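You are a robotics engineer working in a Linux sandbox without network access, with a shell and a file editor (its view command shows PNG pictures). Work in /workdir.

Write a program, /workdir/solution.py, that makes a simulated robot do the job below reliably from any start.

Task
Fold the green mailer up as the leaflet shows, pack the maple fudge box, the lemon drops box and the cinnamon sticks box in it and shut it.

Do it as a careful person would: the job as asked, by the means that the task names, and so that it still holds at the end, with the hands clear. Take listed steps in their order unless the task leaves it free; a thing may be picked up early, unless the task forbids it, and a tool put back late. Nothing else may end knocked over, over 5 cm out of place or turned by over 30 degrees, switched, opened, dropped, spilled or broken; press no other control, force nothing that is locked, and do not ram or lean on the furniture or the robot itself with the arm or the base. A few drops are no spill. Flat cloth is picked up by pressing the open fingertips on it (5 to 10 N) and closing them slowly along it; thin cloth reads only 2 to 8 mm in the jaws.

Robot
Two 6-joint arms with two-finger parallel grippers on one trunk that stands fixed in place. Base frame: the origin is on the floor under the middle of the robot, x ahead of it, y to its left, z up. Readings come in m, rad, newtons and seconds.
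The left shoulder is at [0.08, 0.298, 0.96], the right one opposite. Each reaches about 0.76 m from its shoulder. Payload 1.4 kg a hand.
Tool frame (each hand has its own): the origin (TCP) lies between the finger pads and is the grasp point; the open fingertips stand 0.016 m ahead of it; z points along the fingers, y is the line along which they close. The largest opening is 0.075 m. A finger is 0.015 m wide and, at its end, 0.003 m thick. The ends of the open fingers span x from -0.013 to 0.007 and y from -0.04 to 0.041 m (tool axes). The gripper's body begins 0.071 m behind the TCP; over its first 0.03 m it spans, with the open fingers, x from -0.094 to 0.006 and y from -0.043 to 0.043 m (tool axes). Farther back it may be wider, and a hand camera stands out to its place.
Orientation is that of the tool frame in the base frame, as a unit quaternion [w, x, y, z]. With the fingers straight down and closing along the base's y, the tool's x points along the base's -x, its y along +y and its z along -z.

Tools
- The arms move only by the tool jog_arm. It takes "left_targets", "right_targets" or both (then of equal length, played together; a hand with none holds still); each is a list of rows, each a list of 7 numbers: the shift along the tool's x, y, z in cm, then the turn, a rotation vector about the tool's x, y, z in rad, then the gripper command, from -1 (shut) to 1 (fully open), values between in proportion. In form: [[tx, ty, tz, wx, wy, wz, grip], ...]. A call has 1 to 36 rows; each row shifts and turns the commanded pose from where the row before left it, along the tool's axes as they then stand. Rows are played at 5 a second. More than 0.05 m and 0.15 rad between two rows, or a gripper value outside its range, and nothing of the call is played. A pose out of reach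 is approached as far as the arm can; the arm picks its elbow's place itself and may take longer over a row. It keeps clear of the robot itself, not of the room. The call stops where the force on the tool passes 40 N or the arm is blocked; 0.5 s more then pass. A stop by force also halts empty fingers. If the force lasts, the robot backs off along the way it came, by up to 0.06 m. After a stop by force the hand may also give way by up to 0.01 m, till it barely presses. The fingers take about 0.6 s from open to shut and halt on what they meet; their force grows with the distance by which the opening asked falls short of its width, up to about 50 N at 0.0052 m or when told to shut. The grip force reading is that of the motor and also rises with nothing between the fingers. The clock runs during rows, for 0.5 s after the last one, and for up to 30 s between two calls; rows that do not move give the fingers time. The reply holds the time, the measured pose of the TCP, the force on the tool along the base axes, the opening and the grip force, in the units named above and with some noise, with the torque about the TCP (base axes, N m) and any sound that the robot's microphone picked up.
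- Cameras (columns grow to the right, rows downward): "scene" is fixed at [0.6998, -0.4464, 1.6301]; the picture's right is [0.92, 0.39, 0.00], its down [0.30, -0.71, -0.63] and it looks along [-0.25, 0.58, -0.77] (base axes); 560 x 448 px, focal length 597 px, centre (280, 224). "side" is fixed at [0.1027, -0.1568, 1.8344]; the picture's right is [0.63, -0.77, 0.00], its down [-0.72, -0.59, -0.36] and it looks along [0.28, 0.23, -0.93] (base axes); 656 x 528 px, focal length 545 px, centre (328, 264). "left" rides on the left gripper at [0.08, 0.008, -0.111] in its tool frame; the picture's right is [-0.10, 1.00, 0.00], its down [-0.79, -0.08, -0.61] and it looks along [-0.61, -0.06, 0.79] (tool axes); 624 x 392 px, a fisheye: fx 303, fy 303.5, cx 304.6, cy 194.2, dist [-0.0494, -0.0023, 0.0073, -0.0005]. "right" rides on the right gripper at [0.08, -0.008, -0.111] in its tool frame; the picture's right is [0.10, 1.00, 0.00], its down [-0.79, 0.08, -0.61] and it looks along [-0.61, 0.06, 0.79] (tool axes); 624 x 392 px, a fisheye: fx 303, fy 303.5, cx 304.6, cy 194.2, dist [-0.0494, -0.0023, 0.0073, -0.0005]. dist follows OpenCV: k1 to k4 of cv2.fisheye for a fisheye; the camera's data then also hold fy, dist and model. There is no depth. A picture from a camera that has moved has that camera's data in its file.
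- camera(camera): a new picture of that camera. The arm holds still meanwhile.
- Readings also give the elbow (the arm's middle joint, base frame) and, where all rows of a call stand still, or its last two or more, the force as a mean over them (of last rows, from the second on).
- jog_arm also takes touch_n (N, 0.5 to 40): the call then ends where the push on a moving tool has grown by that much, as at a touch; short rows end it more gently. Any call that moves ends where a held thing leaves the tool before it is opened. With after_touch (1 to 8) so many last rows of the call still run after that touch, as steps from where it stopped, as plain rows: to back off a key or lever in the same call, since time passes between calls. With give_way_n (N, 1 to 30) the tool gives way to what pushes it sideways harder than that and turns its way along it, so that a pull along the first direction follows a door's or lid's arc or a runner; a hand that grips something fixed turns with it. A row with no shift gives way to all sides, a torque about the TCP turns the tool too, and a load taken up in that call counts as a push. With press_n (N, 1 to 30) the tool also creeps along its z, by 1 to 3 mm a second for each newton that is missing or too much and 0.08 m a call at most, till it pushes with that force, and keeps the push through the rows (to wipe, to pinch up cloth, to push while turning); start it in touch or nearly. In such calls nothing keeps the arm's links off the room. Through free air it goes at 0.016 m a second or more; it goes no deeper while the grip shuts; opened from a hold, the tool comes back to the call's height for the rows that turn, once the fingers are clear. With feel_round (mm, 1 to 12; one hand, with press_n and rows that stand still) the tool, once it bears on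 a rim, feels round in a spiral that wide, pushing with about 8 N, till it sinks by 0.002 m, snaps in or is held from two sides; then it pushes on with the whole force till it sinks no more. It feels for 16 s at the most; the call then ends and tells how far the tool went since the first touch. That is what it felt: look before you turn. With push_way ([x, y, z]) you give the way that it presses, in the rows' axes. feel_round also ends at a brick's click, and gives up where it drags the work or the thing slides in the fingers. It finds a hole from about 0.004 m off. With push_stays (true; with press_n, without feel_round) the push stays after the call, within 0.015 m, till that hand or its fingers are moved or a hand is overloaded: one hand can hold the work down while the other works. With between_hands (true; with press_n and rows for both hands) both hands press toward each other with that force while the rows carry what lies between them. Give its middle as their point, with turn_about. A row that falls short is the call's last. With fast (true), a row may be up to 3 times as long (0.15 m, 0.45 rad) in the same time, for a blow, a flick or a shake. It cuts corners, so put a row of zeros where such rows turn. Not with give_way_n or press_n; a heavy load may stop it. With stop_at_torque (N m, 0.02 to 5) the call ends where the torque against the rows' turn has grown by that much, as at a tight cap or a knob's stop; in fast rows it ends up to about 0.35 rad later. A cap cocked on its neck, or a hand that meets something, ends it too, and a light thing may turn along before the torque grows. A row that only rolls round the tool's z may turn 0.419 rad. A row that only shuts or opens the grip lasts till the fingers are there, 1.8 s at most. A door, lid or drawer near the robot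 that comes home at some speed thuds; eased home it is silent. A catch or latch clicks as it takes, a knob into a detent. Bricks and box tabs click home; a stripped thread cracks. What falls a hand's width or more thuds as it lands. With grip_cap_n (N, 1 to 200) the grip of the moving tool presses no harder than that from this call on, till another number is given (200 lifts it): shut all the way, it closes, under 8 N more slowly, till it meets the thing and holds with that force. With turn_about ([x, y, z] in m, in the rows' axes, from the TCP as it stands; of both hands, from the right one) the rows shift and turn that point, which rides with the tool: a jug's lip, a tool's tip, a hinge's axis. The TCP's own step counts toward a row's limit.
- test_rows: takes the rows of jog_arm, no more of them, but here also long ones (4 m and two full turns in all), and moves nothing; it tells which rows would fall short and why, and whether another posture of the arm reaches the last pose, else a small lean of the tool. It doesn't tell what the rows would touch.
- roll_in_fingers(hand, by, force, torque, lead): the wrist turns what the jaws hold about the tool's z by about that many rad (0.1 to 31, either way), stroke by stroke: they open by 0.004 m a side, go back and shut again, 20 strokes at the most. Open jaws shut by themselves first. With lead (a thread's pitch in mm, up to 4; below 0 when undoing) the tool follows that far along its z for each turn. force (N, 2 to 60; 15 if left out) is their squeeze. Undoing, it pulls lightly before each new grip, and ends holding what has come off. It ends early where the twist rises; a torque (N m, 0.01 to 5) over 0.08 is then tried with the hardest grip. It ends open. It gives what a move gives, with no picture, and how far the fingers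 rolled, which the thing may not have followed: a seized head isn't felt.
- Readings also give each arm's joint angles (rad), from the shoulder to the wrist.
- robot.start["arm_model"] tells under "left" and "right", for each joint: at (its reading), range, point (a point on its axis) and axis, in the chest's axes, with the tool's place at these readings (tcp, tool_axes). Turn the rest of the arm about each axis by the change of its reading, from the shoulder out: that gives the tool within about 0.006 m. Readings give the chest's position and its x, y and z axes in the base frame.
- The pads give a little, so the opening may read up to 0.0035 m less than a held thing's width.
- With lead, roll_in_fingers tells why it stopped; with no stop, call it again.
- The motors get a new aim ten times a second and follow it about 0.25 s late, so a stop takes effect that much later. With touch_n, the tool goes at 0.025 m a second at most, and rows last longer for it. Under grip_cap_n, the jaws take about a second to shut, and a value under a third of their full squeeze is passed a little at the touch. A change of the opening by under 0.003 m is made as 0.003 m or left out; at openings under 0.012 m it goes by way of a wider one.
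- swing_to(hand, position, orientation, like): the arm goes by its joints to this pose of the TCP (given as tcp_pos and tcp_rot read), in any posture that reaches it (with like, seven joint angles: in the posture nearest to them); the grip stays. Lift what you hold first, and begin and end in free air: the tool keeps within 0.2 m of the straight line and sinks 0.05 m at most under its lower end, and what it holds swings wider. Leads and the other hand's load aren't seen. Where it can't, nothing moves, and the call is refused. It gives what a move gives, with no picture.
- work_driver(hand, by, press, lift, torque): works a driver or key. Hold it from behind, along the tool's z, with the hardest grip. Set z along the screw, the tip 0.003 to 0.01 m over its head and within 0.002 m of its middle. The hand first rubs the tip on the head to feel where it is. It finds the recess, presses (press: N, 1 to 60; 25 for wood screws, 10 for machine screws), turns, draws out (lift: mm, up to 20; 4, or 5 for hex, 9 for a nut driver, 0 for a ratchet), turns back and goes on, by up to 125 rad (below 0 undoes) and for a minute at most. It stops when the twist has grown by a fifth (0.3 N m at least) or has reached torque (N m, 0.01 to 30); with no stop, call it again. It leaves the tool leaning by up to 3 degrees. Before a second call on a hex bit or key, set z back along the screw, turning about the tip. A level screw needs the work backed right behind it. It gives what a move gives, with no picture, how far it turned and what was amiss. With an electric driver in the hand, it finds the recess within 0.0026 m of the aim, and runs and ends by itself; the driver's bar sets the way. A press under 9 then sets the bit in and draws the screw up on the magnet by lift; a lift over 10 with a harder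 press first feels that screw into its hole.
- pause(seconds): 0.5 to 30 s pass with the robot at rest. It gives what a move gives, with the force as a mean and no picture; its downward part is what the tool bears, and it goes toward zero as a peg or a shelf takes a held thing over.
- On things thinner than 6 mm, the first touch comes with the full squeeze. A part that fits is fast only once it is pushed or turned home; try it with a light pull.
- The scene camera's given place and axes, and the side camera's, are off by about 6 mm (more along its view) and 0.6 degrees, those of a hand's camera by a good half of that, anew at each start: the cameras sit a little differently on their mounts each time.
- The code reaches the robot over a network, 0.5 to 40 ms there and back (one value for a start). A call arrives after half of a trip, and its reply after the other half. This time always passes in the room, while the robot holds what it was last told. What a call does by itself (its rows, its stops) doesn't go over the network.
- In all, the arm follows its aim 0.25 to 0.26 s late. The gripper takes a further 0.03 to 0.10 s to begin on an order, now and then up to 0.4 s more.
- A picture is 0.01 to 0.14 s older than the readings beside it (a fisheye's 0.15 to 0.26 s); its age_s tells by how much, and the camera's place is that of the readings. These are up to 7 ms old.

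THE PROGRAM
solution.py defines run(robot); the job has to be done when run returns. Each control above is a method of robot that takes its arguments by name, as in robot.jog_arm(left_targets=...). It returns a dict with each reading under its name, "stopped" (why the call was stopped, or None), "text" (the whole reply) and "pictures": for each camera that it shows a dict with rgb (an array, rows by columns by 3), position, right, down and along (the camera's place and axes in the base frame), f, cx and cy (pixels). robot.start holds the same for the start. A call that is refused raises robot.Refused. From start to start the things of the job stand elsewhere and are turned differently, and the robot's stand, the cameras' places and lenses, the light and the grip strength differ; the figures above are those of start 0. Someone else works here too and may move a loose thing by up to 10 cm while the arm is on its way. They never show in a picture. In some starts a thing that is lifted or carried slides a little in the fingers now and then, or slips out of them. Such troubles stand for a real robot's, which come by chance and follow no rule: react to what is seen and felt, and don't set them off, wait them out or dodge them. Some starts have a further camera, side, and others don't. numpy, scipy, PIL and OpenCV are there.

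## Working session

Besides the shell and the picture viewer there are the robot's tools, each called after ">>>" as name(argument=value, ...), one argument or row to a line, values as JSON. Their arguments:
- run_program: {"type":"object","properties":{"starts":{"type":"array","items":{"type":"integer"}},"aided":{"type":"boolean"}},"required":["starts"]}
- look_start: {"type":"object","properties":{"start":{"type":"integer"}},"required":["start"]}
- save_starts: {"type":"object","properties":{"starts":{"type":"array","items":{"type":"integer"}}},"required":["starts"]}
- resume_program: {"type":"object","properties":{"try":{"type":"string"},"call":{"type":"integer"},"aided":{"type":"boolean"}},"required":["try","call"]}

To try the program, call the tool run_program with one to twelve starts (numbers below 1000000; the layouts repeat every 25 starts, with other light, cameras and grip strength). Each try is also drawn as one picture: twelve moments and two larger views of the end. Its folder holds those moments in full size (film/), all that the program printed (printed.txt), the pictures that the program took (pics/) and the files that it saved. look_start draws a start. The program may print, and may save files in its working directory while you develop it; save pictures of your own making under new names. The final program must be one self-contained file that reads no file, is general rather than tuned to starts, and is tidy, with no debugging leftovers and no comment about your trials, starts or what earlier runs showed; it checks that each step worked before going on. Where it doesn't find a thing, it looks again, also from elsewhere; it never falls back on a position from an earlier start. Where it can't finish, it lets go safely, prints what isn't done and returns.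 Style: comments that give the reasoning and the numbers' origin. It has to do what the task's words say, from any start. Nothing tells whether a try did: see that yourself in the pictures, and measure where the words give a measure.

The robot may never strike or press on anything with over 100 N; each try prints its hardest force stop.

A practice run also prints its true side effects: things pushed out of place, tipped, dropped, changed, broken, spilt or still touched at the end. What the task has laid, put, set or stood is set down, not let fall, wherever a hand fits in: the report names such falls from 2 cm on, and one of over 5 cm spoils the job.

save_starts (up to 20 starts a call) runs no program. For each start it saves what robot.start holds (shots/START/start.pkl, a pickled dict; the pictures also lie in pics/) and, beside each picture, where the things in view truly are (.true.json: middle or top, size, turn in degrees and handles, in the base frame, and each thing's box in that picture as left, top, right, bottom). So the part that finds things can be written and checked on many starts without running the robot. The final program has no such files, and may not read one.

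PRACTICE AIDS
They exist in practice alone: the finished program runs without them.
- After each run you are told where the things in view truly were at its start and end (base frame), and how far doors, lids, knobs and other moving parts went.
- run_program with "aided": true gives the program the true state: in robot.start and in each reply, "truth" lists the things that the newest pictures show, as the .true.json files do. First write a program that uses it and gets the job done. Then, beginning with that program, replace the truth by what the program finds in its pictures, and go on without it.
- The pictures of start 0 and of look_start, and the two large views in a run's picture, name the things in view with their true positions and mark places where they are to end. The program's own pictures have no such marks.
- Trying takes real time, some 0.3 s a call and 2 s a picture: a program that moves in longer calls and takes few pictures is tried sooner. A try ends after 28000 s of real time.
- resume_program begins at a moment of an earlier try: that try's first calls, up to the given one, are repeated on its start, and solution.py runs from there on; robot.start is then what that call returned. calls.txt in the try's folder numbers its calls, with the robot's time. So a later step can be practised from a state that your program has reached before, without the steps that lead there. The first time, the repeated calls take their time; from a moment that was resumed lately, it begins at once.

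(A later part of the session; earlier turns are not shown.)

```bash
cd /workdir && cat src/l_watch.py src/m_hands.py
```

```text
# ------------------------------------------------------------------ looking
FIXED = ('scene', 'side')
# High postures from which the hands' cameras sweep the table: azimuth and wrist pitch of the left arm.
LOOK_ROUND = [((0.5, 1.3), (-0.4, 1.3)), ((1.1, 1.1), (0.05, 0.9))]


class Watcher(Worker):
    """Keeps track of where things are."""

    def __init__(self, robot):
        super().__init__(robot)
        self.boxes = [Box(name) for name in BOXES]

    def look_round(self, postures):
        views = []
        for hand, s in zip(HANDS, (1, -1)):
            self.park(other(hand))
            for azimuth, pitch in postures:
                self.travel(hand, np.r_[s * azimuth, PARK[hand][1:3], pitch, 0, 0])
                views += self.views([hand])
            self.park(hand)
        return self.views(FIXED) + views

    def adopt(self, views, reach, yaws):
        """Searches each view for the mailer, and fits them one by one, the clearest first. Gives those that fit."""
        finds = [find_mailer([view], self.mailer, reach, yaws) for view in views]
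        order, fitting = np.argsort([-score for score, _ in finds]), []
        for k, value, size in zip((0, 1, 5), finds[order[0]][1], (0.02, 0.02, 0.1)):
            self.eyes.reset(k, value, size)
        for k in order:
            state, spread, expected, found = self.eyes.fit([views[k]])
            if found.sum() > max(40, 0.7 * expected.sum()):
                self.eyes.accept(state, spread)
                fitting.append(views[k])
        for view in views:
            view.place(self.eyes.state)
        return fitting

    def survey(self):
        """Finds the blank, the leaflet, the boxes on their board and the table's edge."""
        views = []
        self.eyes.reset(0, 0.4, 0.4)    # the middle of what the arms can reach
        for postures in LOOK_ROUND:
            views += self.look_round(postures)
            if len(self.adopt(views, 0.45, np.arange(-180, 180, 8) * DEG)) < 2:
                continue
            mailer = self.mailer
            seen, leaflet = find_leaflet(views, mailer)
            _, near, _ = max((find_box(views, box, mailer.place, 0.55, [ON_BOARD]) for box in self.boxes[1:]), key=lambda found: found[0])
            _, board = find_board(views, near)
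            finds = [find_box(views, box, board, 0.16, [ON_BOARD, TABLE]) for box in self.boxes]
            print('survey', round(seen, 2), [round(f[0], 2) for f in finds])    #D
            if min(seen, *(score for score, _, _ in finds)) > 0.6:
                break
        else:
            raise Failed('the mailer, its leaflet or a box is not to be seen')
        half = np.array([*BOARD[:2], 0]) / 2 + [0.003, 0.003, 0]
        self.room.blocks.update(leaflet=leaflet_block(leaflet), board=(np.r_[board[:2], TABLE], axes_of(board), -half, half + BOARD[2] * Z))
        for box, (_, place, bottom) in zip(self.boxes, finds):
            self.put(box, place, bottom)
        # the board lies square to the table, and the leaflet faces the front edge
        self.room.edge = find_table_edge(views, mailer, board[2] + np.pi * round((leaflet[2] - board[2]) / np.pi))
        self.room.cleared = mailer.place

    def put(self, box, place, bottom):
        box.place, box.bottom = place, bottom
        self.room.blocks[box.name] = box.block()

    def calibrate(self):
        """Close views of the flat blank tell each camera's seat on its hand, and how far the joints are from their readings."""
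        for hand in HANDS:
            for x, y in ((0, 60), (0, 130), (0, 0)):
                self.view_from([hand], self.mailer.at(x, y, 0), [0.2, 0.23], -0.1, 0.015)
                view, = self.views([hand])
                seated = self.eyes.fit_fingers(view)
                print('fingers', hand, seated)    #D
                self.check([view])
                if seated:
                    break
            for x in (-110, 110):
                self.view_from([hand], self.mailer.at(x, -60, 0), [0.2, 0.25])
                self.look(hand)
            self.park(hand)

    def look(self, *cameras):
        self.check(self.views(cameras))

    def check(self, views):
        state, spread, expected, found = self.eyes.fit(views)
        self.eyes.accept(state, spread)

    def take(self, stroke):
        """Goes to a stroke's start, has a last look from there and aims anew."""
        self.begin(stroke)
        self.look(stroke.hand)
        if np.abs((self.mailer.place - stroke.place) / [0.015, 0.015, 0.08]).max() > 1:
            raise Failed('the mailer has moved')
        stroke.place = self.mailer.place

    def inspect(self, hands, result):
        raise NotImplementedError

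    def locate(self, box):
        raise NotImplementedError

    def aim_at(self, box, stroke):
        raise NotImplementedError


# --------------------------------------------------------------- handiwork
class Hands(Watcher):
    """How each kind of stroke is played."""

    def grab(self, stroke, force=None):
        """Takes hold of the mailer: by a wall, or by pressing flat card on the table."""
        *before, down = stroke.steps
        self.take(stroke)
        if down.shut:
            self.settle(stroke, before[0].but(point=0.75 * before[0].point + 0.25 * down.point), 0.003)
            self.follow(stroke, before[1:], 0.015)
            self.settle(stroke, before[1])
            self.follow(stroke, [down.but(force=0 * Z)], least=6, grip_cap_n=30)
            most = min(6, most_press(stroke.hand, stroke.joints(down)))
        else:
            self.follow(stroke, [down.but(force=0 * Z, point=down.point + 0.012 * Z)])
            self.settle(stroke, down.but(force=0 * Z, point=down.point + 0.012 * Z), 0.003)
            self.follow(stroke, [down.but(force=0 * Z, point=down.point - 0.002 * Z)])
            most = min(24, 2.6 / wrist_lever(stroke.hand, stroke.joints(down)))    # over 2.6 N m, the wrist counts as blocked
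            self.eyes.flatten(down.point)
        self.holder = stroke
        for share in (1, 0.7):
            stroke.shift = -self.miss(stroke, down)
            if self.follow(stroke, [down.but(force=-share * (most if force is None else force) * Z)], least=4):
                break
        self.note('hold', stroke, down)

    def release(self):
        if self.holder:
            stroke, self.holder = self.holder, None
            *before, down = stroke.steps
            if down.shut:
                self.leave_wall(stroke, down)
            else:
                self.follow(stroke, [down.but(force=0 * Z), *before], least=2)
                self.eyes.unflatten()

    def leave_wall(self, stroke, at):
        arm = self.arms[stroke.hand]
        arm.trim, stroke.shift = np.zeros(6), -self.miss(stroke, at)
        self.follow(stroke, [at.but(force=0 * Z, against=None)], least=2)
        p, R = arm.wanted
        self.move(stroke.hand, p, R, 0.032, least=4)
        self.move(stroke.hand, p + (TABLE + 0.125 - p[2]) * Z, step=0.02)

    def slide(self, stroke, places):
        """Moves the mailer over the table, by a wall or under two pressing fingertips."""
        down, path = stroke.steps[-1], []
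        self.grab(stroke, 0 if down.shut else 10)
        step = down.but(force=0 * Z, point=down.point + 0.002 * Z) if down.shut else down.but(force=-10 * Z)
        for stroke.place in places:
            path += self.path(stroke, [step], 1)[-1:]
        self.play({stroke.hand: path + path[-1:]})
        for _ in range(4):    # friction holds the soft arm back
            if np.linalg.norm(self.miss(stroke, step)[:2]) < 0.006:
                break
            stroke.shift = stroke.shift + 0.8 * self.miss(stroke, step) * [1, 1, 0]
            self.follow(stroke, [step], least=2)
        self.note('slid', stroke, step)
        stroke.shift = -self.miss(stroke, down)
        self.eyes.moved_to(stroke.place + stroke.shift * [1, 1, 0])
        self.release()

    def pinch_edge(self, stroke):
        """Sets one fingertip on the crease and shuts the other on the panel's edge."""
        wide = self.rolled(stroke, 0, FULL_OPEN, 0)
        hover = wide.but(point=wide.point + 0.008 * Z)
        self.take(stroke)
        self.settle(stroke, hover)
        self.look(stroke.hand)
        stroke.place = self.mailer.place
        self.settle(stroke, hover)
        self.follow(stroke, [wide.but(point=wide.point - 0.003 * Z)], 0.003)
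        self.note('touch', stroke, wide)
        stroke.shift = -self.miss(stroke, wide)
        # the outer tip has to stay on the table while the jaws shut, hence the torque
        pressed = self.rolled(stroke, 0, FULL_OPEN, 18, -0.35)
        self.follow(stroke, [pressed], least=4)
        self.follow(stroke, [pressed.but(shut=True)], least=7, grip_cap_n=9)

    def rolled(self, stroke, angle, opening, force, torque=0.0, shut=False):
        """The pinch step with the hand rolled about the crease."""
        hinge = unit(turn_of(stroke.steps[2].swing))
        return stroke.steps[1].but(opening=opening, swing=turn(angle * DEG * hinge), force=-force * Z, torque=torque * hinge, shut=shut)

    def roll(self, stroke, press=18):
        """Rolls the pinched panel up, slowly at first, and holds it there while its crease sets."""
        width = self.arms[stroke.hand].width
        self.note('shut', stroke, self.rolled(stroke, 0, width, 0))
        stroke.shift = -self.miss(stroke, self.rolled(stroke, 0, width, 0))
        arc = [self.rolled(stroke, a, width, np.interp(a, [8, 28], [press, 10]), 0.1, True)
               for a in np.r_[np.arange(2, 16, 2), np.linspace(16, PINCH_ROLL, 10)]]
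        self.follow(stroke, arc)
        self.wait(4)
        self.note('rolled', stroke, arc[-1])

    def pinch(self, stroke):
        self.pinch_edge(stroke)
        self.roll(stroke)
        self.follow(stroke, [self.rolled(stroke, PINCH_ROLL, FULL_OPEN, 0)], least=3, grip_cap_n=200)
        self.follow(stroke, stroke.steps[-1:])

    def raise_front(self, stroke):
        """Pinches and rolls until the wall stands so steep that the shutting jaws slide it up and take it by its faces; then folds it over."""
        arm, (*_, over, away) = self.arms[stroke.hand], stroke.steps
        self.pinch_edge(stroke)
        for k in range(4):
            self.roll(stroke, 12 if k else 18)
            width = arm.width
            slope = np.arccos(min(1, width / 0.069)) / DEG    # of the panel in the jaws
            back, wide = kept(slope + PINCH_ROLL) - slope, min(FULL_OPEN, width + 0.008)
            self.follow(stroke, [self.rolled(stroke, a, width, 10, shut=True) for a in np.linspace(PINCH_ROLL, back, 6)])
            self.follow(stroke, [self.rolled(stroke, back, wide, 10), self.rolled(stroke, 0, wide, 10, 0.1)], least=3)
            goal = arm.width
            while 0 < goal and arm.width < goal + 0.004:
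                goal = max(0.0, arm.width - 0.012)
                self.follow(stroke, [self.rolled(stroke, 0, o, 12, 0.1) for o in (arm.width / 2 + goal / 2, goal, goal)])
            if arm.width < 0.008:
                upright, *arc = (self.rolled(stroke, a, CARD, 8, shut=True).but(point=over.point) for a in np.linspace(0, OVER_ROLL, 5))
                self.note('faces', stroke, upright)
                stroke.shift = -self.miss(stroke, upright)
                self.follow(stroke, arc, least=2)
                self.wait(4)
                self.note('over', stroke, over)
                self.follow(stroke, [*arc[-2::-1], upright])
                break
        self.follow(stroke, [away.but(back=0, opening=max(away.opening, min(FULL_OPEN, arm.width + 0.01)))], least=4, grip_cap_n=200)
        self.follow(stroke, [away.but(opening=arm.opening)], 0.02)

    def bear(self, stroke, arc, most):
        """Follows an arc under load and holds its end for as long as a crease takes to set."""
        arm = self.arms[stroke.hand]
        free = arm.trim
        self.advance(stroke, arc, most)
        for k in range(8):
            self.track(stroke, arc[-1:], most=most)
            self.wait(0.5)
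            if k >= 3 and np.linalg.norm(self.miss(stroke, arc[-1])) < 0.004:
                break
        self.note(f'peak{k}', stroke, arc[-1])
        self.wait(2)
        arm.trim = free

    def push(self, stroke, most=1.5):
        _, start, *arc, ease, rest, end, away = stroke.steps
        self.take(stroke)
        self.settle(stroke, start, 0.003)
        self.bear(stroke, arc, most)
        self.follow(stroke, [ease, rest, end])
        self.follow(stroke, [away], 0.02)

    def swing(self, stroke, most=1.0):
        _, start, grip, *arc, ease, rest, opened, away = stroke.steps
        self.take(stroke)
        self.settle(stroke, start, 0.003)
        self.follow(stroke, [grip], least=5, grip_cap_n=200)
        self.note('grip', stroke, grip)
        self.bear(stroke, arc, most)
        self.follow(stroke, [ease, rest])
        self.follow(stroke, [opened, away], least=4)

    def push_over(self, stroke):
        self.push(stroke, 2.5)    # near flat, a wall takes about 0.9 N m

    def swing_over(self, stroke):
        self.swing(stroke, 2.5)

    def nudge(self, stroke):
        _, start, *arc, end, away = stroke.steps
        self.take(stroke)
        self.settle(stroke, start, 0.003)
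        self.advance(stroke, arc)
        self.note('nudged', stroke, arc[-1])
        self.follow(stroke, [end, away], 0.012)

    def feel_table(self, stroke, step):
        """Touches the table under a step, and corrects the stroke's height by what was felt."""
        arm = self.arms[stroke.hand]
        self.follow(stroke, [step.but(point=step.point + (TABLE - 0.002 - step.point[2]) * Z, force=-3 * Z)], least=4)
        stroke.shift = (finger_points(*arm.pose(), arm.width)[:, 2].min() - TABLE) * Z
        print('table', stroke.shift[2].round(4))    #D

    def roll_strip(self, stroke):
        """Rolls a side strip up over the ears and presses it home; its two tabs click."""
        _, start, *arc, _ = stroke.steps
        self.take(stroke)
        self.follow(stroke, [start])
        if self.room.inland(to_room(stroke.place, start.point)) > 0.02:
            self.feel_table(stroke, start)
        self.settle(stroke, start)
        self.advance(stroke, arc, grip_cap_n=40)
        shut, clicks, arm = arc[-1].but(shut=True), self.clicks, self.arms[stroke.hand]
        for _ in range(3):
            self.follow(stroke, [shut], least=6, grip_cap_n=40)
            self.note('shut', stroke, shut)
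            if arm.width < WALL - 0.004:
                break
            if arm.width < WALL + 0.002:
                self.follow(stroke, [shut], least=2, grip_cap_n=14)
                # sliding down in a light grip, the inner finger drags the tabs into their slots
                for depth in np.arange(0.006, 0.03, 0.003):
                    if not self.track(stroke, [shut.but(point=shut.point - depth * Z)], most=2) or self.clicks >= clicks + 2:
                        break
                self.note(f'down{depth*1000:.0f} clicks {self.clicks-clicks}', stroke, shut)
                if self.clicks >= clicks + 2:
                    break
            arm.trim = np.zeros(6)
            self.follow(stroke, [arc[-3].but(point=arc[-3].point - 0.008 * Z)], least=5)
            self.track(stroke, arc[-2:], 0.008, grip_cap_n=40)
        self.leave_wall(stroke, shut)

    def shut(self, stroke):
        _, start, *arc, away = stroke.steps
        arm = self.arms[stroke.hand]
        self.take(stroke)
        self.settle(stroke, start, 0.003)
        free = arm.trim
        self.advance(stroke, arc, lag=0.02)
        self.wait(4)
        self.note('pressed', stroke, arc[-1])
        arm.trim = free
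        self.follow(stroke, [away])

    def lift_box(self, stroke, box):
        above, low = stroke.steps
        arm = self.arms[stroke.hand]
        self.begin(stroke)
        self.aim_at(box, stroke)
        self.settle(stroke, low.but(point=low.point + 0.02 * Z))
        self.follow(stroke, [low.but(point=low.point - (GRIP_HEIGHT + 0.003) * Z, force=-2 * Z)], 0.004)
        self.note('touch', stroke, low)
        stroke.shift = (finger_points(*arm.pose(), arm.width)[:, 2].min() - box.bottom) * Z
        self.settle(stroke, low)
        self.follow(stroke, [low.but(shut=True)], least=6, grip_cap_n=20)
        self.note('shut', stroke, low)
        held = abs(arm.width - box.width) < 0.006
        self.follow(stroke, [low.but(shut=held)] * (1 if held else 3) + [above.but(shut=held)], 0.012)
        if abs(arm.width - box.width) > 0.006:
            raise Failed(f'the {box.name} box is not in the jaws')
        arm.carried = box.points @ stroke.R + stroke.tip
        del self.room.blocks[box.name]

    def set_box(self, stroke, box):
        arm, free = self.arms[stroke.hand], stroke.steps
        *above, low = stroke.steps = [step.but(shut=True) for step in free]
        self.begin(stroke)
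        self.settle(stroke, above[0])
        self.track(stroke, [*above[1:], low.but(point=low.point + 0.006 * Z)], 0.01, 3)
        self.follow(stroke, [low.but(point=low.point - 0.004 * Z, force=-2 * Z)], 0.004, 3)
        self.note('down', stroke, low)
        stroke.shift, arm.trim, arm.carried = -self.miss(stroke, low), np.zeros(6), None
        self.follow(stroke, [low], least=2)
        self.follow(stroke, [free[-1]], least=4)
        self.follow(stroke, free[-2::-1], 0.012)
        self.put(box, np.r_[to_room(stroke.place, low.point)[:2], stroke.place[2]], low.point[2])
```

```bash
cd /workdir && cat src/n_job.py src/k_folds.py src/i_pack.py
```

```text
# ------------------------------------------------------------------ the job
class Packer(Hands):
    def relocate(self, places):
        """Slides the mailer to the first of these places to which there is a way."""
        self.release()
        for place in places:
            legs = plan_slide(self.room, self.mailer, place)
            if legs is not None:
                print('relocate', place[:2].round(3), round(place[2] / DEG), [s.hand for s, _ in legs])    #D
                for stroke, way in legs:
                    self.slide(stroke, way)
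                    self.inspect([stroke.hand], {})
                return True
        return False

    def make_room_for(self, folds):
        """One place for all these folds if there is any, else one for the first few."""
        if not any(self.relocate(folding_places(self.room, self.mailer, folds[:n])) for n in sorted({len(folds), (len(folds) + 1) // 2, 1})[::-1]):
            raise Failed(f'no place at which the {folds[0].name} can be folded')

    def ready(self, fold):
        """Gives a stroke for a fold, if there is one here; the other hand then holds the mailer, if that is needed."""
        place, shape = self.mailer.place, self.mailer.placed()
        if self.holder and fold.holds and other(self.holder.hand) in fold.hands:
            rest = self.bulk(self.holder.hand)
            for stroke in best_strokes(self.room, fold.jobs(shape), other(self.holder.hand), place, rest, 3):
                if apart(stroke.bulk(), rest) > 0.012:
                    return stroke
        self.release()
        shape = self.mailer.placed()
        _, stroke, hold = best_pair(self.room, fold.jobs(shape), fold.holds and fold.holds(shape), place, fold.hands)
        if hold:
            self.park(stroke.hand)
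            self.grab(hold)
        return stroke

    def make(self, fold, later):
        for _ in range(4):
            if fold.done(self.mailer):
                return
            hands = self.free_hands()
            try:
                stroke = self.ready(fold)
                if not stroke:
                    self.make_room_for([fold, *later])
                    continue
                hands = [stroke.hand]
                print(f'--- {fold.name} {fold.act} {stroke.hand} {stroke.score * 1000:.0f}')    #D
                getattr(self, fold.act)(stroke)
            except Failed as trouble:
                print(f'While folding the {fold.name}: {trouble}.')
                hands = self.free_hands()
            self.inspect(hands, fold.result)
        if not fold.done(self.mailer):
            raise Failed(f'the {fold.name} does not stay folded')

    def fold_all(self, folds):
        self.make_room_for(folds)
        for k, fold in enumerate(folds):
            self.make(fold, folds[k + 1:])
        self.release()

    def pack(self, box, level):
        for _ in range(6):
            try:
                plan = Transfer(self.mailer, box, level).plan(self.room, self.mailer)
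                if not plan:
                    self.relocate(packing_places(self.room, self.mailer, self.boxes))
                    continue
                print(f'--- {box.name} {plan[0].hand} {plan[0].score * 1000:.0f}', plan[2])    #D
                self.lift_box(plan[0], box)
                self.set_box(plan[1], box)
            except Failed as trouble:
                print(f'While packing the {box.name} box: {trouble}.')
            self.locate(box)
            if box.packed:
                return
        raise Failed(f'the {box.name} box is not in the mailer')

    def pack_all(self):
        self.relocate(packing_places(self.room, self.mailer, self.boxes))
        for level, box in enumerate(self.boxes):
            self.pack(box, level)


# --------------------------------------------------- the folds, in their order
class Fold:
    """The work on one crease: its strokes, how they are played, the angles that they leave and the least that will do."""

    def __init__(self, name, least, act, jobs, result, holds=None, hands=HANDS):
        self.name, self.least, self.act, self.jobs = name, least, act, jobs
        self.result, self.holds, self.hands = result, holds, hands

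    def done(self, mailer):
        return mailer.angle(self.name) >= self.least


def strip_holds(m):
    return hold_jobs(m, -1) + hold_jobs(m, 1)


def strip_pinch(side):
    strip = [f'{part} {side}' for part in ('inner', 'top', 'outer')]
    return Fold(strip[0], 12, 'pinch', lambda m: pinch_jobs(m, strip[0], [(SIDES[side] * 170.5, 0)], (*strip, 'table')), {strip[0]: 22})


def both_ears(wall, angle):
    return {f'{wall} ear {side}': angle for side in SIDES}


def ear_folds(side, holds, hand):
    return [Fold(name, 78, 'push', lambda m, name=name: ear_jobs(m, name, 152), {name: 87}, holds, [hand])
            for name in (f'back ear {side}', f'front ear {side}')]


def strip_fold(side, holds, hand):
    result = {f'outer {side}': 90, f'top {side}': 79, f'inner {side}': 101, f'front ear {side}': 90, f'back ear {side}': 90, 'front': 89, 'back': 89}
    return Fold(f'outer {side}', 85, 'roll_strip', lambda m: strip_jobs(m, side), result, holds, [hand])


def wing_fold(side, hand):
    """Under 92 degrees, a wing comes down on top of the side wall."""
    return Fold('wing ' + side, 92, 'push', lambda m: wing_jobs(m, side, 158), {'wing ' + side: 98}, handle_jobs, [hand])


BESIDE_FRONT = ('front ear L', 'front ear R', 'floor', 'front', 'table')
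BESIDE_BACK = ('back ear L', 'back ear R', 'wing L', 'wing R', 'outer L', 'outer R', 'back', 'table')
FRONT = [Fold('front', 55, 'raise_front', lambda m: pinch_jobs(m, 'front', [(x, -57) for x in (-70, -30, 30, 70)], BESIDE_FRONT), {'front': 73})]
# The strips' ends are pinched up first, while nothing stands in the hand's way. Where a wall
# is folded nearly flat, its ears meet the side strips and are bent back.
WALLS = [strip_pinch('L'), strip_pinch('R'),
         Fold('back', 12, 'pinch', lambda m: pinch_jobs(m, 'back', [(-108, 55), (108, 55)], BESIDE_BACK), {'back': 19}),
         Fold('back', 50, 'swing', lambda m: back_jobs(m, 128), {'back': 66, 'lid': 0}, strip_holds),
         Fold('back', 84, 'swing_over', lambda m: lid_jobs(m, 154), {'back': 91, 'lid': -31, **both_ears('back', -39)}, strip_holds, ['left']),
         Fold('front', 84, 'push_over', lambda m: front_jobs(m, 155), {'front': 93, **both_ears('front', -37)}, strip_holds, ['left']),
         *ear_folds('L', strip_holds, 'left'),
         *(Fold(wall, 86, 'nudge', lambda m, wall=wall: nudge_jobs(m, wall), {wall: 91}, strip_holds, ['left']) for wall in ('back', 'front')),
         strip_fold('L', strip_holds, 'left')]
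RIGHT_SIDE = [*ear_folds('R', side_wall_jobs, 'right'), strip_fold('R', side_wall_jobs, 'right')]
# The tuck flap is only half folded: its spring is what holds the lid shut.
LID = [Fold('tuck', 55, 'swing', lambda m: tuck_jobs(m, 118), {'tuck': 69, 'lid': -38}, handle_jobs),
       wing_fold('L', 'left'), wing_fold('R', 'right'),
       Fold('lid', 85, 'shut', shut_jobs, {'lid': 91, 'tuck': 90, 'wing L': 95, 'wing R': 95})]


# ---------------------------------------------------------- where to work
def places_near(room, mailer, step, angle):
    """Free places for the mailer, and what it costs to go there. Little else stands on the table, but its side edges are not looked for."""
    shifts = np.arange(-0.24, 0.241, step)
    moves = np.array(list(itertools.product(shifts, shifts, np.arange(-88, 89, angle) * DEG if mailer.angle('front') >= 50 else [0])))
    places = mailer.place + moves
    reach = np.min([np.linalg.norm(places[:, :2] - base[:2], axis=1) for base in BASE.values()], 0)
    places = places[(reach < 0.5) & (places[:, 0] > 0.2) & (np.linalg.norm(places[:, :2] - room.cleared[:2], axis=1) < 0.26)]
    places = np.vstack([mailer.place, places[room.fits(mailer, places) > 0]])
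    moves = np.abs(places - mailer.place)
    return places, 0.01 * np.linalg.norm(moves * [1, 1, 0.15], axis=1) + 0.002 * moves.any(1)


def top_rank(room, jobs, hand, places):
    return np.max([job.rank(room, hand, places).max(1, initial=-1) for job in jobs], 0)


def folding_places(room, mailer, folds):
    """Places at which all these folds can be made, the roomiest first."""
    places, cost = places_near(room, mailer, 0.02, 8)
    shape, tasks = mailer.placed(), []
    for fold in folds:
        tasks.append((fold.jobs(shape), fold.holds and fold.holds(shape), fold.hands))
        shape = shape.bent(fold.result)
    for jobs, _, hands in sorted(tasks, key=lambda task: sum(job.spare.size * len(job.steps) for job in task[0])):
        score = np.max([top_rank(room, jobs, hand, places) for hand in hands], 0)
        places, cost = (a[score > -1] for a in (places, cost + score.max(initial=0) - score))
    for place in places[np.argsort(cost)][:40]:
        if all(best_pair(room, jobs, holds, place, hands)[1] for jobs, holds, hands in tasks if holds):
            yield place


def packing_places(room, mailer, boxes):
    """Places at which the boxes still outside can be packed, with as few as can be put down on the way."""
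    places, cost = places_near(room, mailer, 0.04, 22)
    transfers = [Transfer(mailer, box, level) for level, box in enumerate(boxes) if not box.packed]
    found = []
    for place, price in zip(places[np.argsort(cost)], np.sort(cost)):
        if len(found) > 5 and price > min(total for total, _ in found):
            break
        for transfer in transfers[::-1]:
            price += transfer.price(room, mailer.placed(place))
            if price > 1:
                break
        else:
            found.append((price, place))
    for _, place in sorted(found, key=lambda pair: pair[0]):
        if all(transfer.plan(room, mailer.placed(place)) for transfer in transfers):
            yield place


def plan_slide(room, mailer, goal):
    """Grips that take the mailer to a place, one after the other, each with the places that it passes."""
    if np.all(goal == mailer.place):
        return []
    start, jobs = mailer.place, [job for job in handle_jobs(mailer.placed()) if len(job.kept)]
    need = min(0, room.fits(mailer, start[None])[0] - 0.002)
    for first in sorted(itertools.product((0, 1), repeat=3), key=lambda moves: moves[0] != moves[1]):    # which of x, y and yaw change first
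        via = np.where(first, goal, start)
        way = np.vstack([start] + [np.linspace(a, b, 2 + int(np.abs((b - a) / [0.012, 0.012, 0.06]).max()))[1:] for a, b in ((start, via), (via, goal))])
        if room.fits(mailer, way).min() < need:
            continue
        ranks, legs, at = [(job, hand, job.rank(room, hand, way)) for job in jobs for hand in HANDS], [], 0
        while ranks and at < len(way) - 1:
            count, score, k, job, hand = max(((np.sum(worst > -1), worst[worst > -1].min(initial=1), k, job, hand) for job, hand, rank in ranks
                                              for k, worst in enumerate(np.minimum.accumulate(rank[at:]).T)), key=lambda found: found[:2])
            if count < 2:
                break
            legs.append((Stroke(job, hand, k, score, way[at]), way[at + 1:at + count]))
            at += count - 1
        if at == len(way) - 1:
            return legs
    return None


# ----------------------------------------------------------------- packing
# The three boxes, in the task's order (length, width, m). They only fit as a stack.
BOXES = {'maple fudge': (0.115, 0.052, 47), 'lemon drops': (0.100, 0.054, 80), 'cinnamon sticks': (0.108, 0.045, 7)}
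BOX_HEIGHT = 0.016
STACK_AT = np.array([0, -0.002, 0])    # a little to the front, so that the hand clears the lid
GRIP_HEIGHT = 0.006    # of the fingertips over a box's underside; any lower, and the hand meets the mailer's walls


def box_grips():
    """Grips across a box's width, as orientations, tool points (the middle of its underside) and costs."""
    options, along = family(Y, range(-60, 61, 5), [0]), np.array([0, -12, 12, -22, 22, -32, 32]) / 1000
    options, along = np.repeat(options, len(along), 0), np.tile(along, len(options))
    lowest = finger_points(0 * options[:, 0], options, 0)[..., 2].min(-1)
    tcp = along[:, None] * X + (GRIP_HEIGHT - lowest)[:, None] * Z
    return options, -np.einsum('nji,nj->ni', options, tcp), 0.1 * np.abs(along) + 0.00004 * from_upright(options)


GRIPS = box_grips()


class Box:
    def __init__(self, name):
        self.name, (self.length, self.width, self.hue) = name, BOXES[name]
        self.place, self.bottom, self.packed = None, None, False
        self.half = np.array([self.length, self.width, 0]) / 2
        self.points = np.array([self.half * [x, y, 0] + z * Z for x in (-1, -0.5, 0, 0.5, 1) for y in (-1, 1) for z in (0, BOX_HEIGHT)])

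    def block(self):
        return np.r_[self.place[:2], self.bottom], axes_of(self.place), -self.half, self.half + BOX_HEIGHT * Z


def set_job(bottom):
    """Taking a box from a level top, or putting it there."""
    low = Step(bottom * Z, FULL_OPEN, None, ('table',))
    return Job([low.but(point=low.point + 0.05 * Z), low], *GRIPS)


def stack_job(m, box, level):
    low = Step(STACK_AT + (TABLE + CARD + level * BOX_HEIGHT) * Z, box.width + 0.006 + 0.004 * level, m, ('front', 'back', 'floor', 'table'))
    return Job([low.but(point=STACK_AT + (TABLE + 0.095) * Z), low.but(point=STACK_AT + (TABLE + 0.06) * Z), low], *GRIPS)


def grip_stroke(job, hand, grip, score, place):
    return Stroke(job, hand, np.flatnonzero(job.kept == grip)[0], score, place)


class Transfer:
    """A box's way into the mailer: in one grip if that suits both ends, else by a spot on the table where such a grip can take it again."""

    def __init__(self, mailer, box, level):
        self.box, self.ends = box, np.array([box.place, box.place + np.pi * Z])
        self.fetch, self.stack, self.table = set_job(box.bottom), stack_job(mailer.placed(), box, level), set_job(TABLE)

    def price(self, room, mailer):
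        """Ranks the grips at both ends, and gives what speaks against this place of the mailer."""
        self.around = room.with_mailer(mailer).without(self.box.name)
        self.fetching = {hand: offered_ranks(self.fetch, self.around, hand, self.ends) for hand in HANDS}
        self.stacking = {hand: offered_ranks(self.stack, room.without(self.box.name), hand, mailer.place) for hand in HANDS}
        self.direct = max((both.max(), hand, *np.unravel_index(both.argmax(), both.shape))
                          for hand in HANDS for both in [np.minimum(self.fetching[hand], self.stacking[hand])])
        fetch, stack = (max(ranks.max() for ranks in by_hand.values()) for by_hand in (self.fetching, self.stacking))
        return ROOMY - max(self.direct[0], min(fetch, stack) - 0.006 if stack > 0 else -1)

    def plan(self, room, mailer):
        """The strokes that take the box and put it down, and whether it is then packed."""
        if self.price(room, mailer) > 1:
            return None
        score, hand, end, grip = self.direct
        if score > -0.002:
            return grip_stroke(self.fetch, hand, grip, score, self.ends[end]), grip_stroke(self.stack, hand, grip, score, mailer.place), True
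        enough = min(0.001, max(ranks.max() for ranks in self.fetching.values()) - 0.002)
        for spot in self.around.free_spots(self.box):
            if min(np.linalg.norm(spot[:2] - base[:2]) for base in BASE.values()) > 0.5:    # the reach of an upright hand
                continue
            both = np.array([spot, spot + np.pi * Z])
            there = {hand: offered_ranks(self.table, self.around, hand, both) for hand in HANDS}
            if max(np.minimum(there[hand], self.stacking[hand]).max() for hand in HANDS) < 0:
                continue
            for hand in HANDS:
                scores = np.minimum(self.fetching[hand][:, None], there[hand])
                if scores.max() > enough:
                    end, way, grip = np.unravel_index(scores.argmax(), scores.shape)
                    return (grip_stroke(self.fetch, hand, grip, scores.max(), self.ends[end]),
                            grip_stroke(self.table, hand, grip, scores.max(), both[way]), False)
        return None
```

```bash
cd /workdir && cat src/h_jobs.py src/j_shut.py
```

```text
# ------------------------------------------------------- the folding strokes
# A crease keeps two thirds of what it was bent beyond 16 degrees, once it has been held
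# there for a few seconds. So a wall that is to stand upright is folded nearly flat.
def kept(peak):
    return 0.665 * (peak - 16)


def peak_for(rest):
    return rest / 0.665 + 16


SHUT_TIP = TIP * Z
PINCH_ROLL, OVER_ROLL = 50, 46    # as far as the hand can roll before it meets the table, open and shut


def from_upright(options):
    return np.arccos(np.clip(-options[:, 2, 2], -1, 1)) / DEG


def finger_tips(options, way):
    """Tool points on the tip of that finger which lies in a given direction."""
    return np.sign(options[:, :, 1] @ way)[:, None] * Y + TIP * Z


def lowest_corner(options):
    return 0.005 * np.clip(-20 * options[:, 2, :1], -1, 1) * X


def pinch_jobs(m, name, spots, touch):
    """One fingertip stands on a crease, the other takes the panel's edge; the hand then rolls about the crease."""
    way, hinge = PANELS[name].way, PANELS[name].axis
    options = turn(-hinge * 2.3 * DEG) @ family(way, (-8, 0, 8), [0])    # the outer tip is lower by the card's thickness
    tips = finger_tips(options, -way) + lowest_corner(options)
    jobs = []
    for x, y in spots:
        anchor = m.at(x, y, 3)
        steps = [Step(anchor, 0.068, m.bent({name: a}), touch, swing=turn(hinge * a * DEG), force=-Z) for a in (0, PINCH_ROLL / 2, PINCH_ROLL)]
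        if name == 'front':    # it ends between the shut jaws, and is folded on from there
            steps += [Step(anchor - 0.002 * way, CARD, m.bent({name: 90 + OVER_ROLL}), touch, swing=turn(hinge * OVER_ROLL * DEG), force=-Z),
                      Step(anchor - 0.006 * way, 0.04, m.bent({name: 80}), touch, back=0.085)]
        else:
            steps += [Step(anchor + 0.03 * Z - 0.02 * way, FULL_OPEN, m.bent({name: kept(PINCH_ROLL)}), swing=steps[-1].swing)]
        jobs.append(Job([Step(anchor + 0.025 * Z, FULL_OPEN, m), *steps], options, tips, 0.0003 * np.abs(options[:, :, 2] @ hinge) / DEG))
    return jobs


LEVEL_TIPS = np.concatenate([family(turn(a * DEG * Z) @ X, range(-40, 41, 10), [0]) for a in range(0, 180, 15)])


def press_jobs(m, spots):
    """Both fingertips press a flat part of the card on the table."""
    flat = [name for name in PANELS if m.face(name)[2] > 0.99 and m.on(name, *1000 * PANELS[name].middle)[2] < TABLE + 0.008]
    return [Job([Step(m.at(x, y, 50), 0.07, m), Step(m.at(x, y, 3), 0.07, m, (*flat, 'table'), force=-Z)],
                LEVEL_TIPS, SHUT_TIP + lowest_corner(LEVEL_TIPS), 0.00005 * from_upright(LEVEL_TIPS)) for x, y in spots]


def hold_jobs(m, s):
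    """The far end of a side strip is out of the other hand's way."""
    return press_jobs(m.bent({'inner L': 0, 'inner R': 0, 'top L': 0, 'top R': 0}), [(s * 200, 0), (s * 190, 15)])


def pushing(m, name, x, y, opening=0.0, touch=(), **more):
    """The fingertip on a panel's outer face, but never in the table."""
    point = np.maximum(m.on(name, x, y, -1.5), [-9, -9, TABLE + 0.006])
    return Step(point, opening, m, (name, 'table', *touch), (PANELS[name], *m.frames[name]), **more)


def gripping(m, name, x, y, opening=CARD, **more):
    """The jaws on both faces of a panel; the options are given as on the flat blank."""
    return Step(m.on(name, x, y), opening, m, (name,), swing=m.frames[name][0], shut=opening == CARD, **more)


def back_jobs(m, peak):
    """The lid covers the back wall from behind, so a wing serves as the handle that swings both over."""
    jobs, now = [], m.angle('back')
    for (side, s), (first, last) in itertools.product(SIDES.items(), ((20, -12), (35, -20))):
        wing = 'wing ' + side

        def at(a, bend, opening=CARD, **more):
            return gripping(m.bent({'back': a, 'lid': np.interp(a, [now, 60], [m.angle('lid'), -20]), wing: bend}), wing, s * 130, 193, opening, **more)
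        start, end = at(now, first, 0.07).but(mailer=m), gripping(m.bent({'back': kept(peak)}), wing, s * 130, 193, 0.07)
        arc = [at(a, np.interp(a, [50, 120], [first, last])) for a in np.linspace(now, peak, 9)]
        steps = [start.but(back=0.05, touch=()), start, *arc, at((peak + kept(peak)) / 2, last / 2), end.but(opening=CARD, shut=True), end, end.but(back=0.05)]
        options = np.array([tool_axes(turn(s * a * DEG * Z) @ (-s * X), way * Z) for a in range(-10, 51, 10) for way in (1, -1)])
        jobs.append(Job(steps, options, 0 * Z, 0.0001 * (first - 20)))
    return jobs


def lid_jobs(m, peak, slope=92):
    """From above, the grip on a wing can bear down hard enough to fold the back wall nearly flat."""
    jobs, now, rest = [], m.angle('back'), kept(peak)
    for side, s in SIDES.items():
        wing = 'wing ' + side

        def at(a, opening=CARD, force=0):
            return gripping(m.bent({'back': a, 'lid': slope - a, wing: 0}), wing, s * 104, 210, opening, force=-force * unit([s * 0.15, 0, 1]))
        start = at(now, 0.07).but(point=m.on(wing, s * 104, 210), mailer=m)
        arc = [at(a, force=np.interp(a, [95, peak], [0, 12])) for a in np.linspace(now, peak, 8)]
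        after = m.bent({'back': rest, 'lid': -kept(peak - slope)})
        end = at(rest, 0.07).but(point=at(rest).point + 0.012 * Y, mailer=after)
        steps = [start.but(back=0.04, touch=()), start, start.but(opening=CARD, shut=True), *arc, at((peak + rest) / 2, force=6), at(rest), end,
                 end.but(point=end.point + s * 0.03 * X, back=0.03, touch=())]
        options = np.array([tool_axes(turn(s * a * DEG * Z) @ (-s * X), way * Z) for a in range(55, 81, 5) for way in (1, -1)])
        jobs.append(Job(steps, options, 0 * Z, 0.01 * np.abs(options[:, 0, 2])))
    return jobs


def hand_axes(along, camera, s=1):
    """An orientation given for the mailer's right side by the way of the fingers and of the camera; s = -1 mirrors it."""
    along, camera = np.array([along, camera]) * [s, 1, 1]
    return tool_axes(along, np.cross(along, camera))


LEANS = np.array([turn(np.array(v) * 9 * DEG) for v in itertools.product((0, -1, 1), repeat=3)])


def push_job(m, name, peak, keys, spare=16, opening=0.0, touch=()):
    """A fingertip pushes a panel over from its outer face and lets it come back.

    Keys give, for some angles of the panel, the spot on it and the hand's orientation."""
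    now, rest = m.angle(name), kept(peak)
    angles, xs, ys, axes = zip(*keys)
    orientation = Slerp(angles, Rotation.from_matrix(axes))

    def at(a):
        return pushing(m.bent({name: a}), name, np.interp(a, angles, xs), np.interp(a, angles, ys), opening, touch,
                       swing=orientation(np.clip(a, angles[0], angles[-1])).as_matrix())
    start, end = at(now - spare).but(mailer=m, touch=touch), at(rest - spare).but(mailer=m.bent({name: rest}), touch=touch)
    arc = [at(a) for a in np.linspace(now, peak, 2 + int((peak - now) / 20))]
    steps = [start.but(back=0.045), start, *arc, at((peak + rest) / 2), at(rest), end, end.but(back=0.045)]
    tip = SHUT_TIP - np.sign(axes[0][:, 1] @ m.face(name)) * Y
    return Job(steps, LEANS, tip, 0.008 * Rotation.from_matrix(LEANS).magnitude(), tip_first=arc[-1:])


def front_jobs(m, peak):
    return [push_job(m, 'front', peak, [(a, s * 68, -112, hand_axes([-0.12, 0.1, -0.98], X, s)) for a in (0, 180)]) for s in SIDES.values()]


def ear_jobs(m, name, peak):
    """At first an ear is pushed low down: a higher push tips its wall in, and the ear then jams on the flat strip."""
    s, touch = SIDES[name[-1]], ('floor', 'table', 'outer ' + name[-1])
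    if name.startswith('front'):
        keys = [(-50, 85, [-0.3, 0, -0.95]), (-10, 67, [-0.45, 0.3, -0.84]), (60, 67, [-0.55, 0.3, -0.78]), (110, 88, [-0.62, 0.1, -0.78]),
                (150, 88, [-0.65, -0.13, -0.75])]
        return [push_job(m, name, peak, [(a, s * 129, -y, hand_axes(along, s * X, s)) for a, y, along in keys], 20, 0.0, touch)]
    # the wing hangs over a back ear: one finger of the open hand reaches in under it
    keys = [(-50, 85, [-0.54, -0.11, -0.83], [-0.72, -0.42, 0.53]), (-10, 67, [-0.38, -0.15, -0.91], [-0.88, -0.22, 0.4]),
            (60, 67, [-0.38, -0.1, -0.92], [-0.88, -0.22, 0.4]), (110, 88, [-0.32, 0.3, -0.9], [-0.8, -0.58, 0.1]),
            (150, 88, [-0.26, 0.59, -0.77], [-0.65, -0.69, -0.31])]
    return [push_job(m, name, peak, [(a, s * 129, y, hand_axes(along, camera, s)) for a, y, along, camera in keys], 20, 0.05, touch)]


def nudge_jobs(m, wall):
    """Brings a wall back against the stop that its ears make, from wherever friction has left it."""
    if wall == 'front':
        name, spot, axes = wall, (-60, -112), hand_axes([0.05, 0.1, -1], X)
        states = [{wall: a} for a in (m.angle(wall) - 14, 88, 99)]
    else:
        name, spot, axes = 'wing L', (-130, 185), hand_axes([0.3, 0.1, -0.95], [0.6, -0.8, 0.1])
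        states = [{wall: a, 'lid': m.angle('lid') + b} for a, b in ((m.angle(wall) - 8, -5), (88, 4), (91, 22))]
    start, *arc = (pushing(m.bent(state), name, *spot, swing=axes) for state in states)
    start = start.but(mailer=m, touch=())
    return [Job([start.but(back=0.04), start, *arc, start, start.but(back=0.04)], LEANS, SHUT_TIP, 0.008 * Rotation.from_matrix(LEANS).magnitude())]


def strip_jobs(m, side):
    """One finger raises a side strip and tips its inner wall over; the other then comes down outside the outer wall."""
    s, (outer, top, inner) = SIDES[side], (f'{part} {side}' for part in ('outer', 'top', 'inner'))
    ears, strip = {f'{wall} ear {side}': 90 for wall in ('front', 'back')}, (outer, top, inner)
    now, jobs = m.angle(inner) + m.angle(top), []
    options, low = family(X, range(-30, 31, 10), [0]), np.clip(70 * np.sin(now * DEG) - 2, 5, 7)
    tips = finger_tips(options, -s * X)
    for y, tilt in itertools.product((-15, 0, 15), (0, 12)):
        arc = []
        for a, b, r, opening, lean in ((12, 40, 222, 0, 42), (28, 44, 219, 0, 38), (55, 46, 212, 0.035, 28), (80, 48, 206, FULL_OPEN, 12), (91, 52, 204, FULL_OPEN, tilt / 2),
                                       (91, 75, 204, FULL_OPEN, 0), (91, 100, 207, FULL_OPEN, 0), (90, 125, 212, FULL_OPEN, 0), (89, 140, 215, 0.06, 0),
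                                       (89, 158, 212, 0.048, 0), (90, 176, 208, 0.036, 0), (90, 180, 205, WALL, 0)):
            bent = m.bent({**ears, outer: a, top: b / 2, inner: b / 2})
            arc.append(pushing(bent, inner, s * r, y, opening, (*strip, *ears), swing=turn(s * Y * max(lean, tilt) * DEG)))
        # the fingertip goes in under the inner wall's edge, clear of the table, on which it would jam
        wedge = [Step(m.at(s * x, y, z), 0, m.bent({inner: b, top: 0}), ('table', inner), None, arc[0].swing)
                 for x, z, b in ((256, low, now), (234, low, max(now, 25)), (222, 14, 40), (214, 32, 55))]
        steps = [Step(wedge[0].point + 0.04 * Z, 0, m, swing=arc[0].swing), *wedge, *arc,
                 Step(arc[-1].point + [-s * 0.01, 0, 0.065], 0.03, arc[-1].mailer)]
        jobs.append(Job(steps, options, tips, 0.00005 * from_upright(options) + 0.002 * (tilt > 0)))
    return jobs


def wall_jobs(m, side):
    """The jaws take a finished side wall from above: the mailer's best handle."""
    strip = [f'{part} {side}' for part in ('outer', 'top', 'inner', 'front ear', 'back ear')]
    options = family(X, range(-40, 41, 10), [0])
    jobs = []
    for y in (0, -25, -40):
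        down = Step(m.at(SIDES[side] * 90, y, 50), WALL, m, strip, force=-Z, shut=True)
        around = down.but(opening=0.035, force=0 * Z, shut=False)
        jobs.append(Job([around.but(point=down.point + 0.06 * Z, touch=()), around, down], options, 0 * Z, 0.00005 * from_upright(options)))
    return jobs


# ---------------------------------------------------------------- shutting
def tuck_jobs(m, peak, lean=-62):
    """The jaws take the tuck flap by its edge and fold it; the lid goes back meanwhile, which spares the wrist."""
    jobs, now = [], m.angle('lid')
    for across, first in itertools.product((-75, -60, -45, -30, 30, 45, 60, 75), (10, 35)):
        x, y = np.sign(across) * min(1.5 * abs(across), 30 + abs(across) / 2, 62), np.interp(abs(across), [0, 60, 90], [287, 282, 272])

        def at(a, lid, opening=CARD):
            return gripping(m.bent({'tuck': a, 'lid': lid}), 'tuck', x, y, opening)
        start, end = at(first, now, 0.06).but(point=m.on('tuck', x, y), mailer=m), at(kept(peak), -kept(-lean), 0.06)
        arc = [at(a, np.interp(a, [first, peak], [now, lean])) for a in np.linspace(first, peak, 7)]
        steps = [start.but(back=0.045, touch=()), start, start.but(opening=CARD, shut=True), *arc,
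                 at((peak + kept(peak)) / 2, (lean - kept(-lean)) / 2), end.but(opening=CARD, shut=True), end, end.but(back=0.045)]
        options = np.array([tool_axes(turn(-across * DEG * Z) @ -Y, way * Z) for way in (1, -1)])
        jobs.append(Job(steps, options, 0 * Z, 0.00005 * first))
    return jobs


def wing_jobs(m, side, peak):
    """The side of a finger ploughs a wing in by its edge, where the lever is longest; the hand turns along, and the lid gives way to and fro."""
    s, name, lid = SIDES[side], 'wing ' + side, m.angle('lid')
    options = np.array([hand_axes([-np.sin(inward * DEG), np.cos(inward * DEG), -np.tan(pitch * DEG)], Z, s) @ turn(roll * DEG * Z)
                        for inward in (54, 62, 70) for pitch in (28, 38, 48) for roll in range(0, 360, 20)])
    options = options[(s * options[:, 0, 0] < 0.35) & (s * (turn(-s * 55 * DEG * Z) @ options)[:, 0, 0] < 0.2)]    # a finger's sloping back would catch on the edge

    def at(a, gives=None):
        turned, yields = (np.interp(a, (0, 20, 55, 85, 110, 160), values) for values in ((0, 0, 35, 55, 55, 55), (0, 14, 12, 3, -5, -12)))
        return pushing(m.bent({name: a, 'lid': lid + (yields if gives is None else gives)}), name, s * 144, 186, swing=turn(-s * turned * DEG * Z))
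    now, rest = m.angle(name), kept(peak)
    arc = [at(a) for a in np.linspace(now, peak, 2 + int((peak - now) / 20))]
    start, end = at(now - 12).but(mailer=m, aside=s * 0.01 * X, touch=()), at(rest, -4).but(aside=s * 0.018 * X, touch=())
    steps = [start.but(back=0.03, aside=s * 0.025 * X), start, *arc, at((peak + rest) / 2, -8), at(rest, -4), end, end.but(back=0.045)]
    return [Job(steps, options, SHUT_TIP - 0.028 * Z, 0.003 * options[:, 2, 2] ** 2 + 0.002 * np.abs(options[:, 1, 2]))]


def front_wall_jobs(m):
    options, jobs = family(Z, range(-50, 51, 10), [0], Y), []
    for x in (-50, 50):
        down = gripping(m, 'front', x, -114, force=-Z)
        around = down.but(opening=0.03, force=0 * Z, shut=False)
        jobs.append(Job([around.but(point=down.point + 0.055 * m.way('front'), touch=()), around, down], options, 0 * Z, 0.003 * np.abs(options[:, 0, 2])))
    return jobs


def side_wall_jobs(m):
    return [job for side in SIDES if m.angle('outer ' + side) > 80 for job in wall_jobs(m, side)]


def handle_jobs(m):
    """The flat blank can only be dragged, and does not turn along; a raised wall is a handle."""
    if m.angle('front') < 50:
        return press_jobs(m, [(0, 0), (-130, 0), (130, 0)])
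    return side_wall_jobs(m) + front_wall_jobs(m)


def shut_jobs(m):
    """The front finger of the open hand draws the lid forward by the tuck and folds that in; the rear finger then presses the lid down."""
    options, lid, tuck = family(Y, range(-30, 31, 10), [0]), m.angle('lid'), m.angle('tuck')

    def tucking(lid, tuck, tilt, out):
        bent, swing = m.bent({'lid': lid, 'tuck': tuck}), turn(tilt * DEG * X)
        point = bent.on('tuck', 0, 237 + out, -1.5)
        across = (bent.on('lid', 0, 200, -1.5) - point) @ bent.face('lid') / (swing @ Y @ bent.face('lid'))
        return Step(point, np.interp(lid, (5, 35), (FULL_OPEN, across)), bent, ('tuck', 'lid', 'front'), swing=swing)

    def pressing(lid, tuck, tilt, out):
        bent, swing = m.bent({'lid': lid, 'tuck': tuck}), turn(tilt * DEG * X)
        return Step(bent.on('lid', 0, 127.4 + out, -1.5) - FULL_OPEN * swing @ Y, FULL_OPEN, bent, ('lid',), swing=swing)
    arc = [tucking(a, *(np.interp(a, (lid, 5, 20, 35, 48, 58, 70), values) for values in (
        (tuck, 88, 98, 110, 114, 114, 112), (5, 8, 10, 12, 15, 18, 22), (42, 42, 42, 42, 42, 38, 30)))) for a in (lid, (lid + 5) / 2, 5, 20, 35, 48, 58, 70)]
    start = tucking(lid, tuck - 18, 5, 42).but(mailer=m, touch=())
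    down = [pressing(70, 102, 22, 62), pressing(80, 95, 17, 66), pressing(90, 90, 12, 68)]
    steps = [start.but(back=0.04), start, *arc, *down, down[-1].but(back=0.06)]
    return [Job(steps, options, finger_tips(options, -Y) + lowest_corner(options), 0.00005 * from_upright(options))]
```

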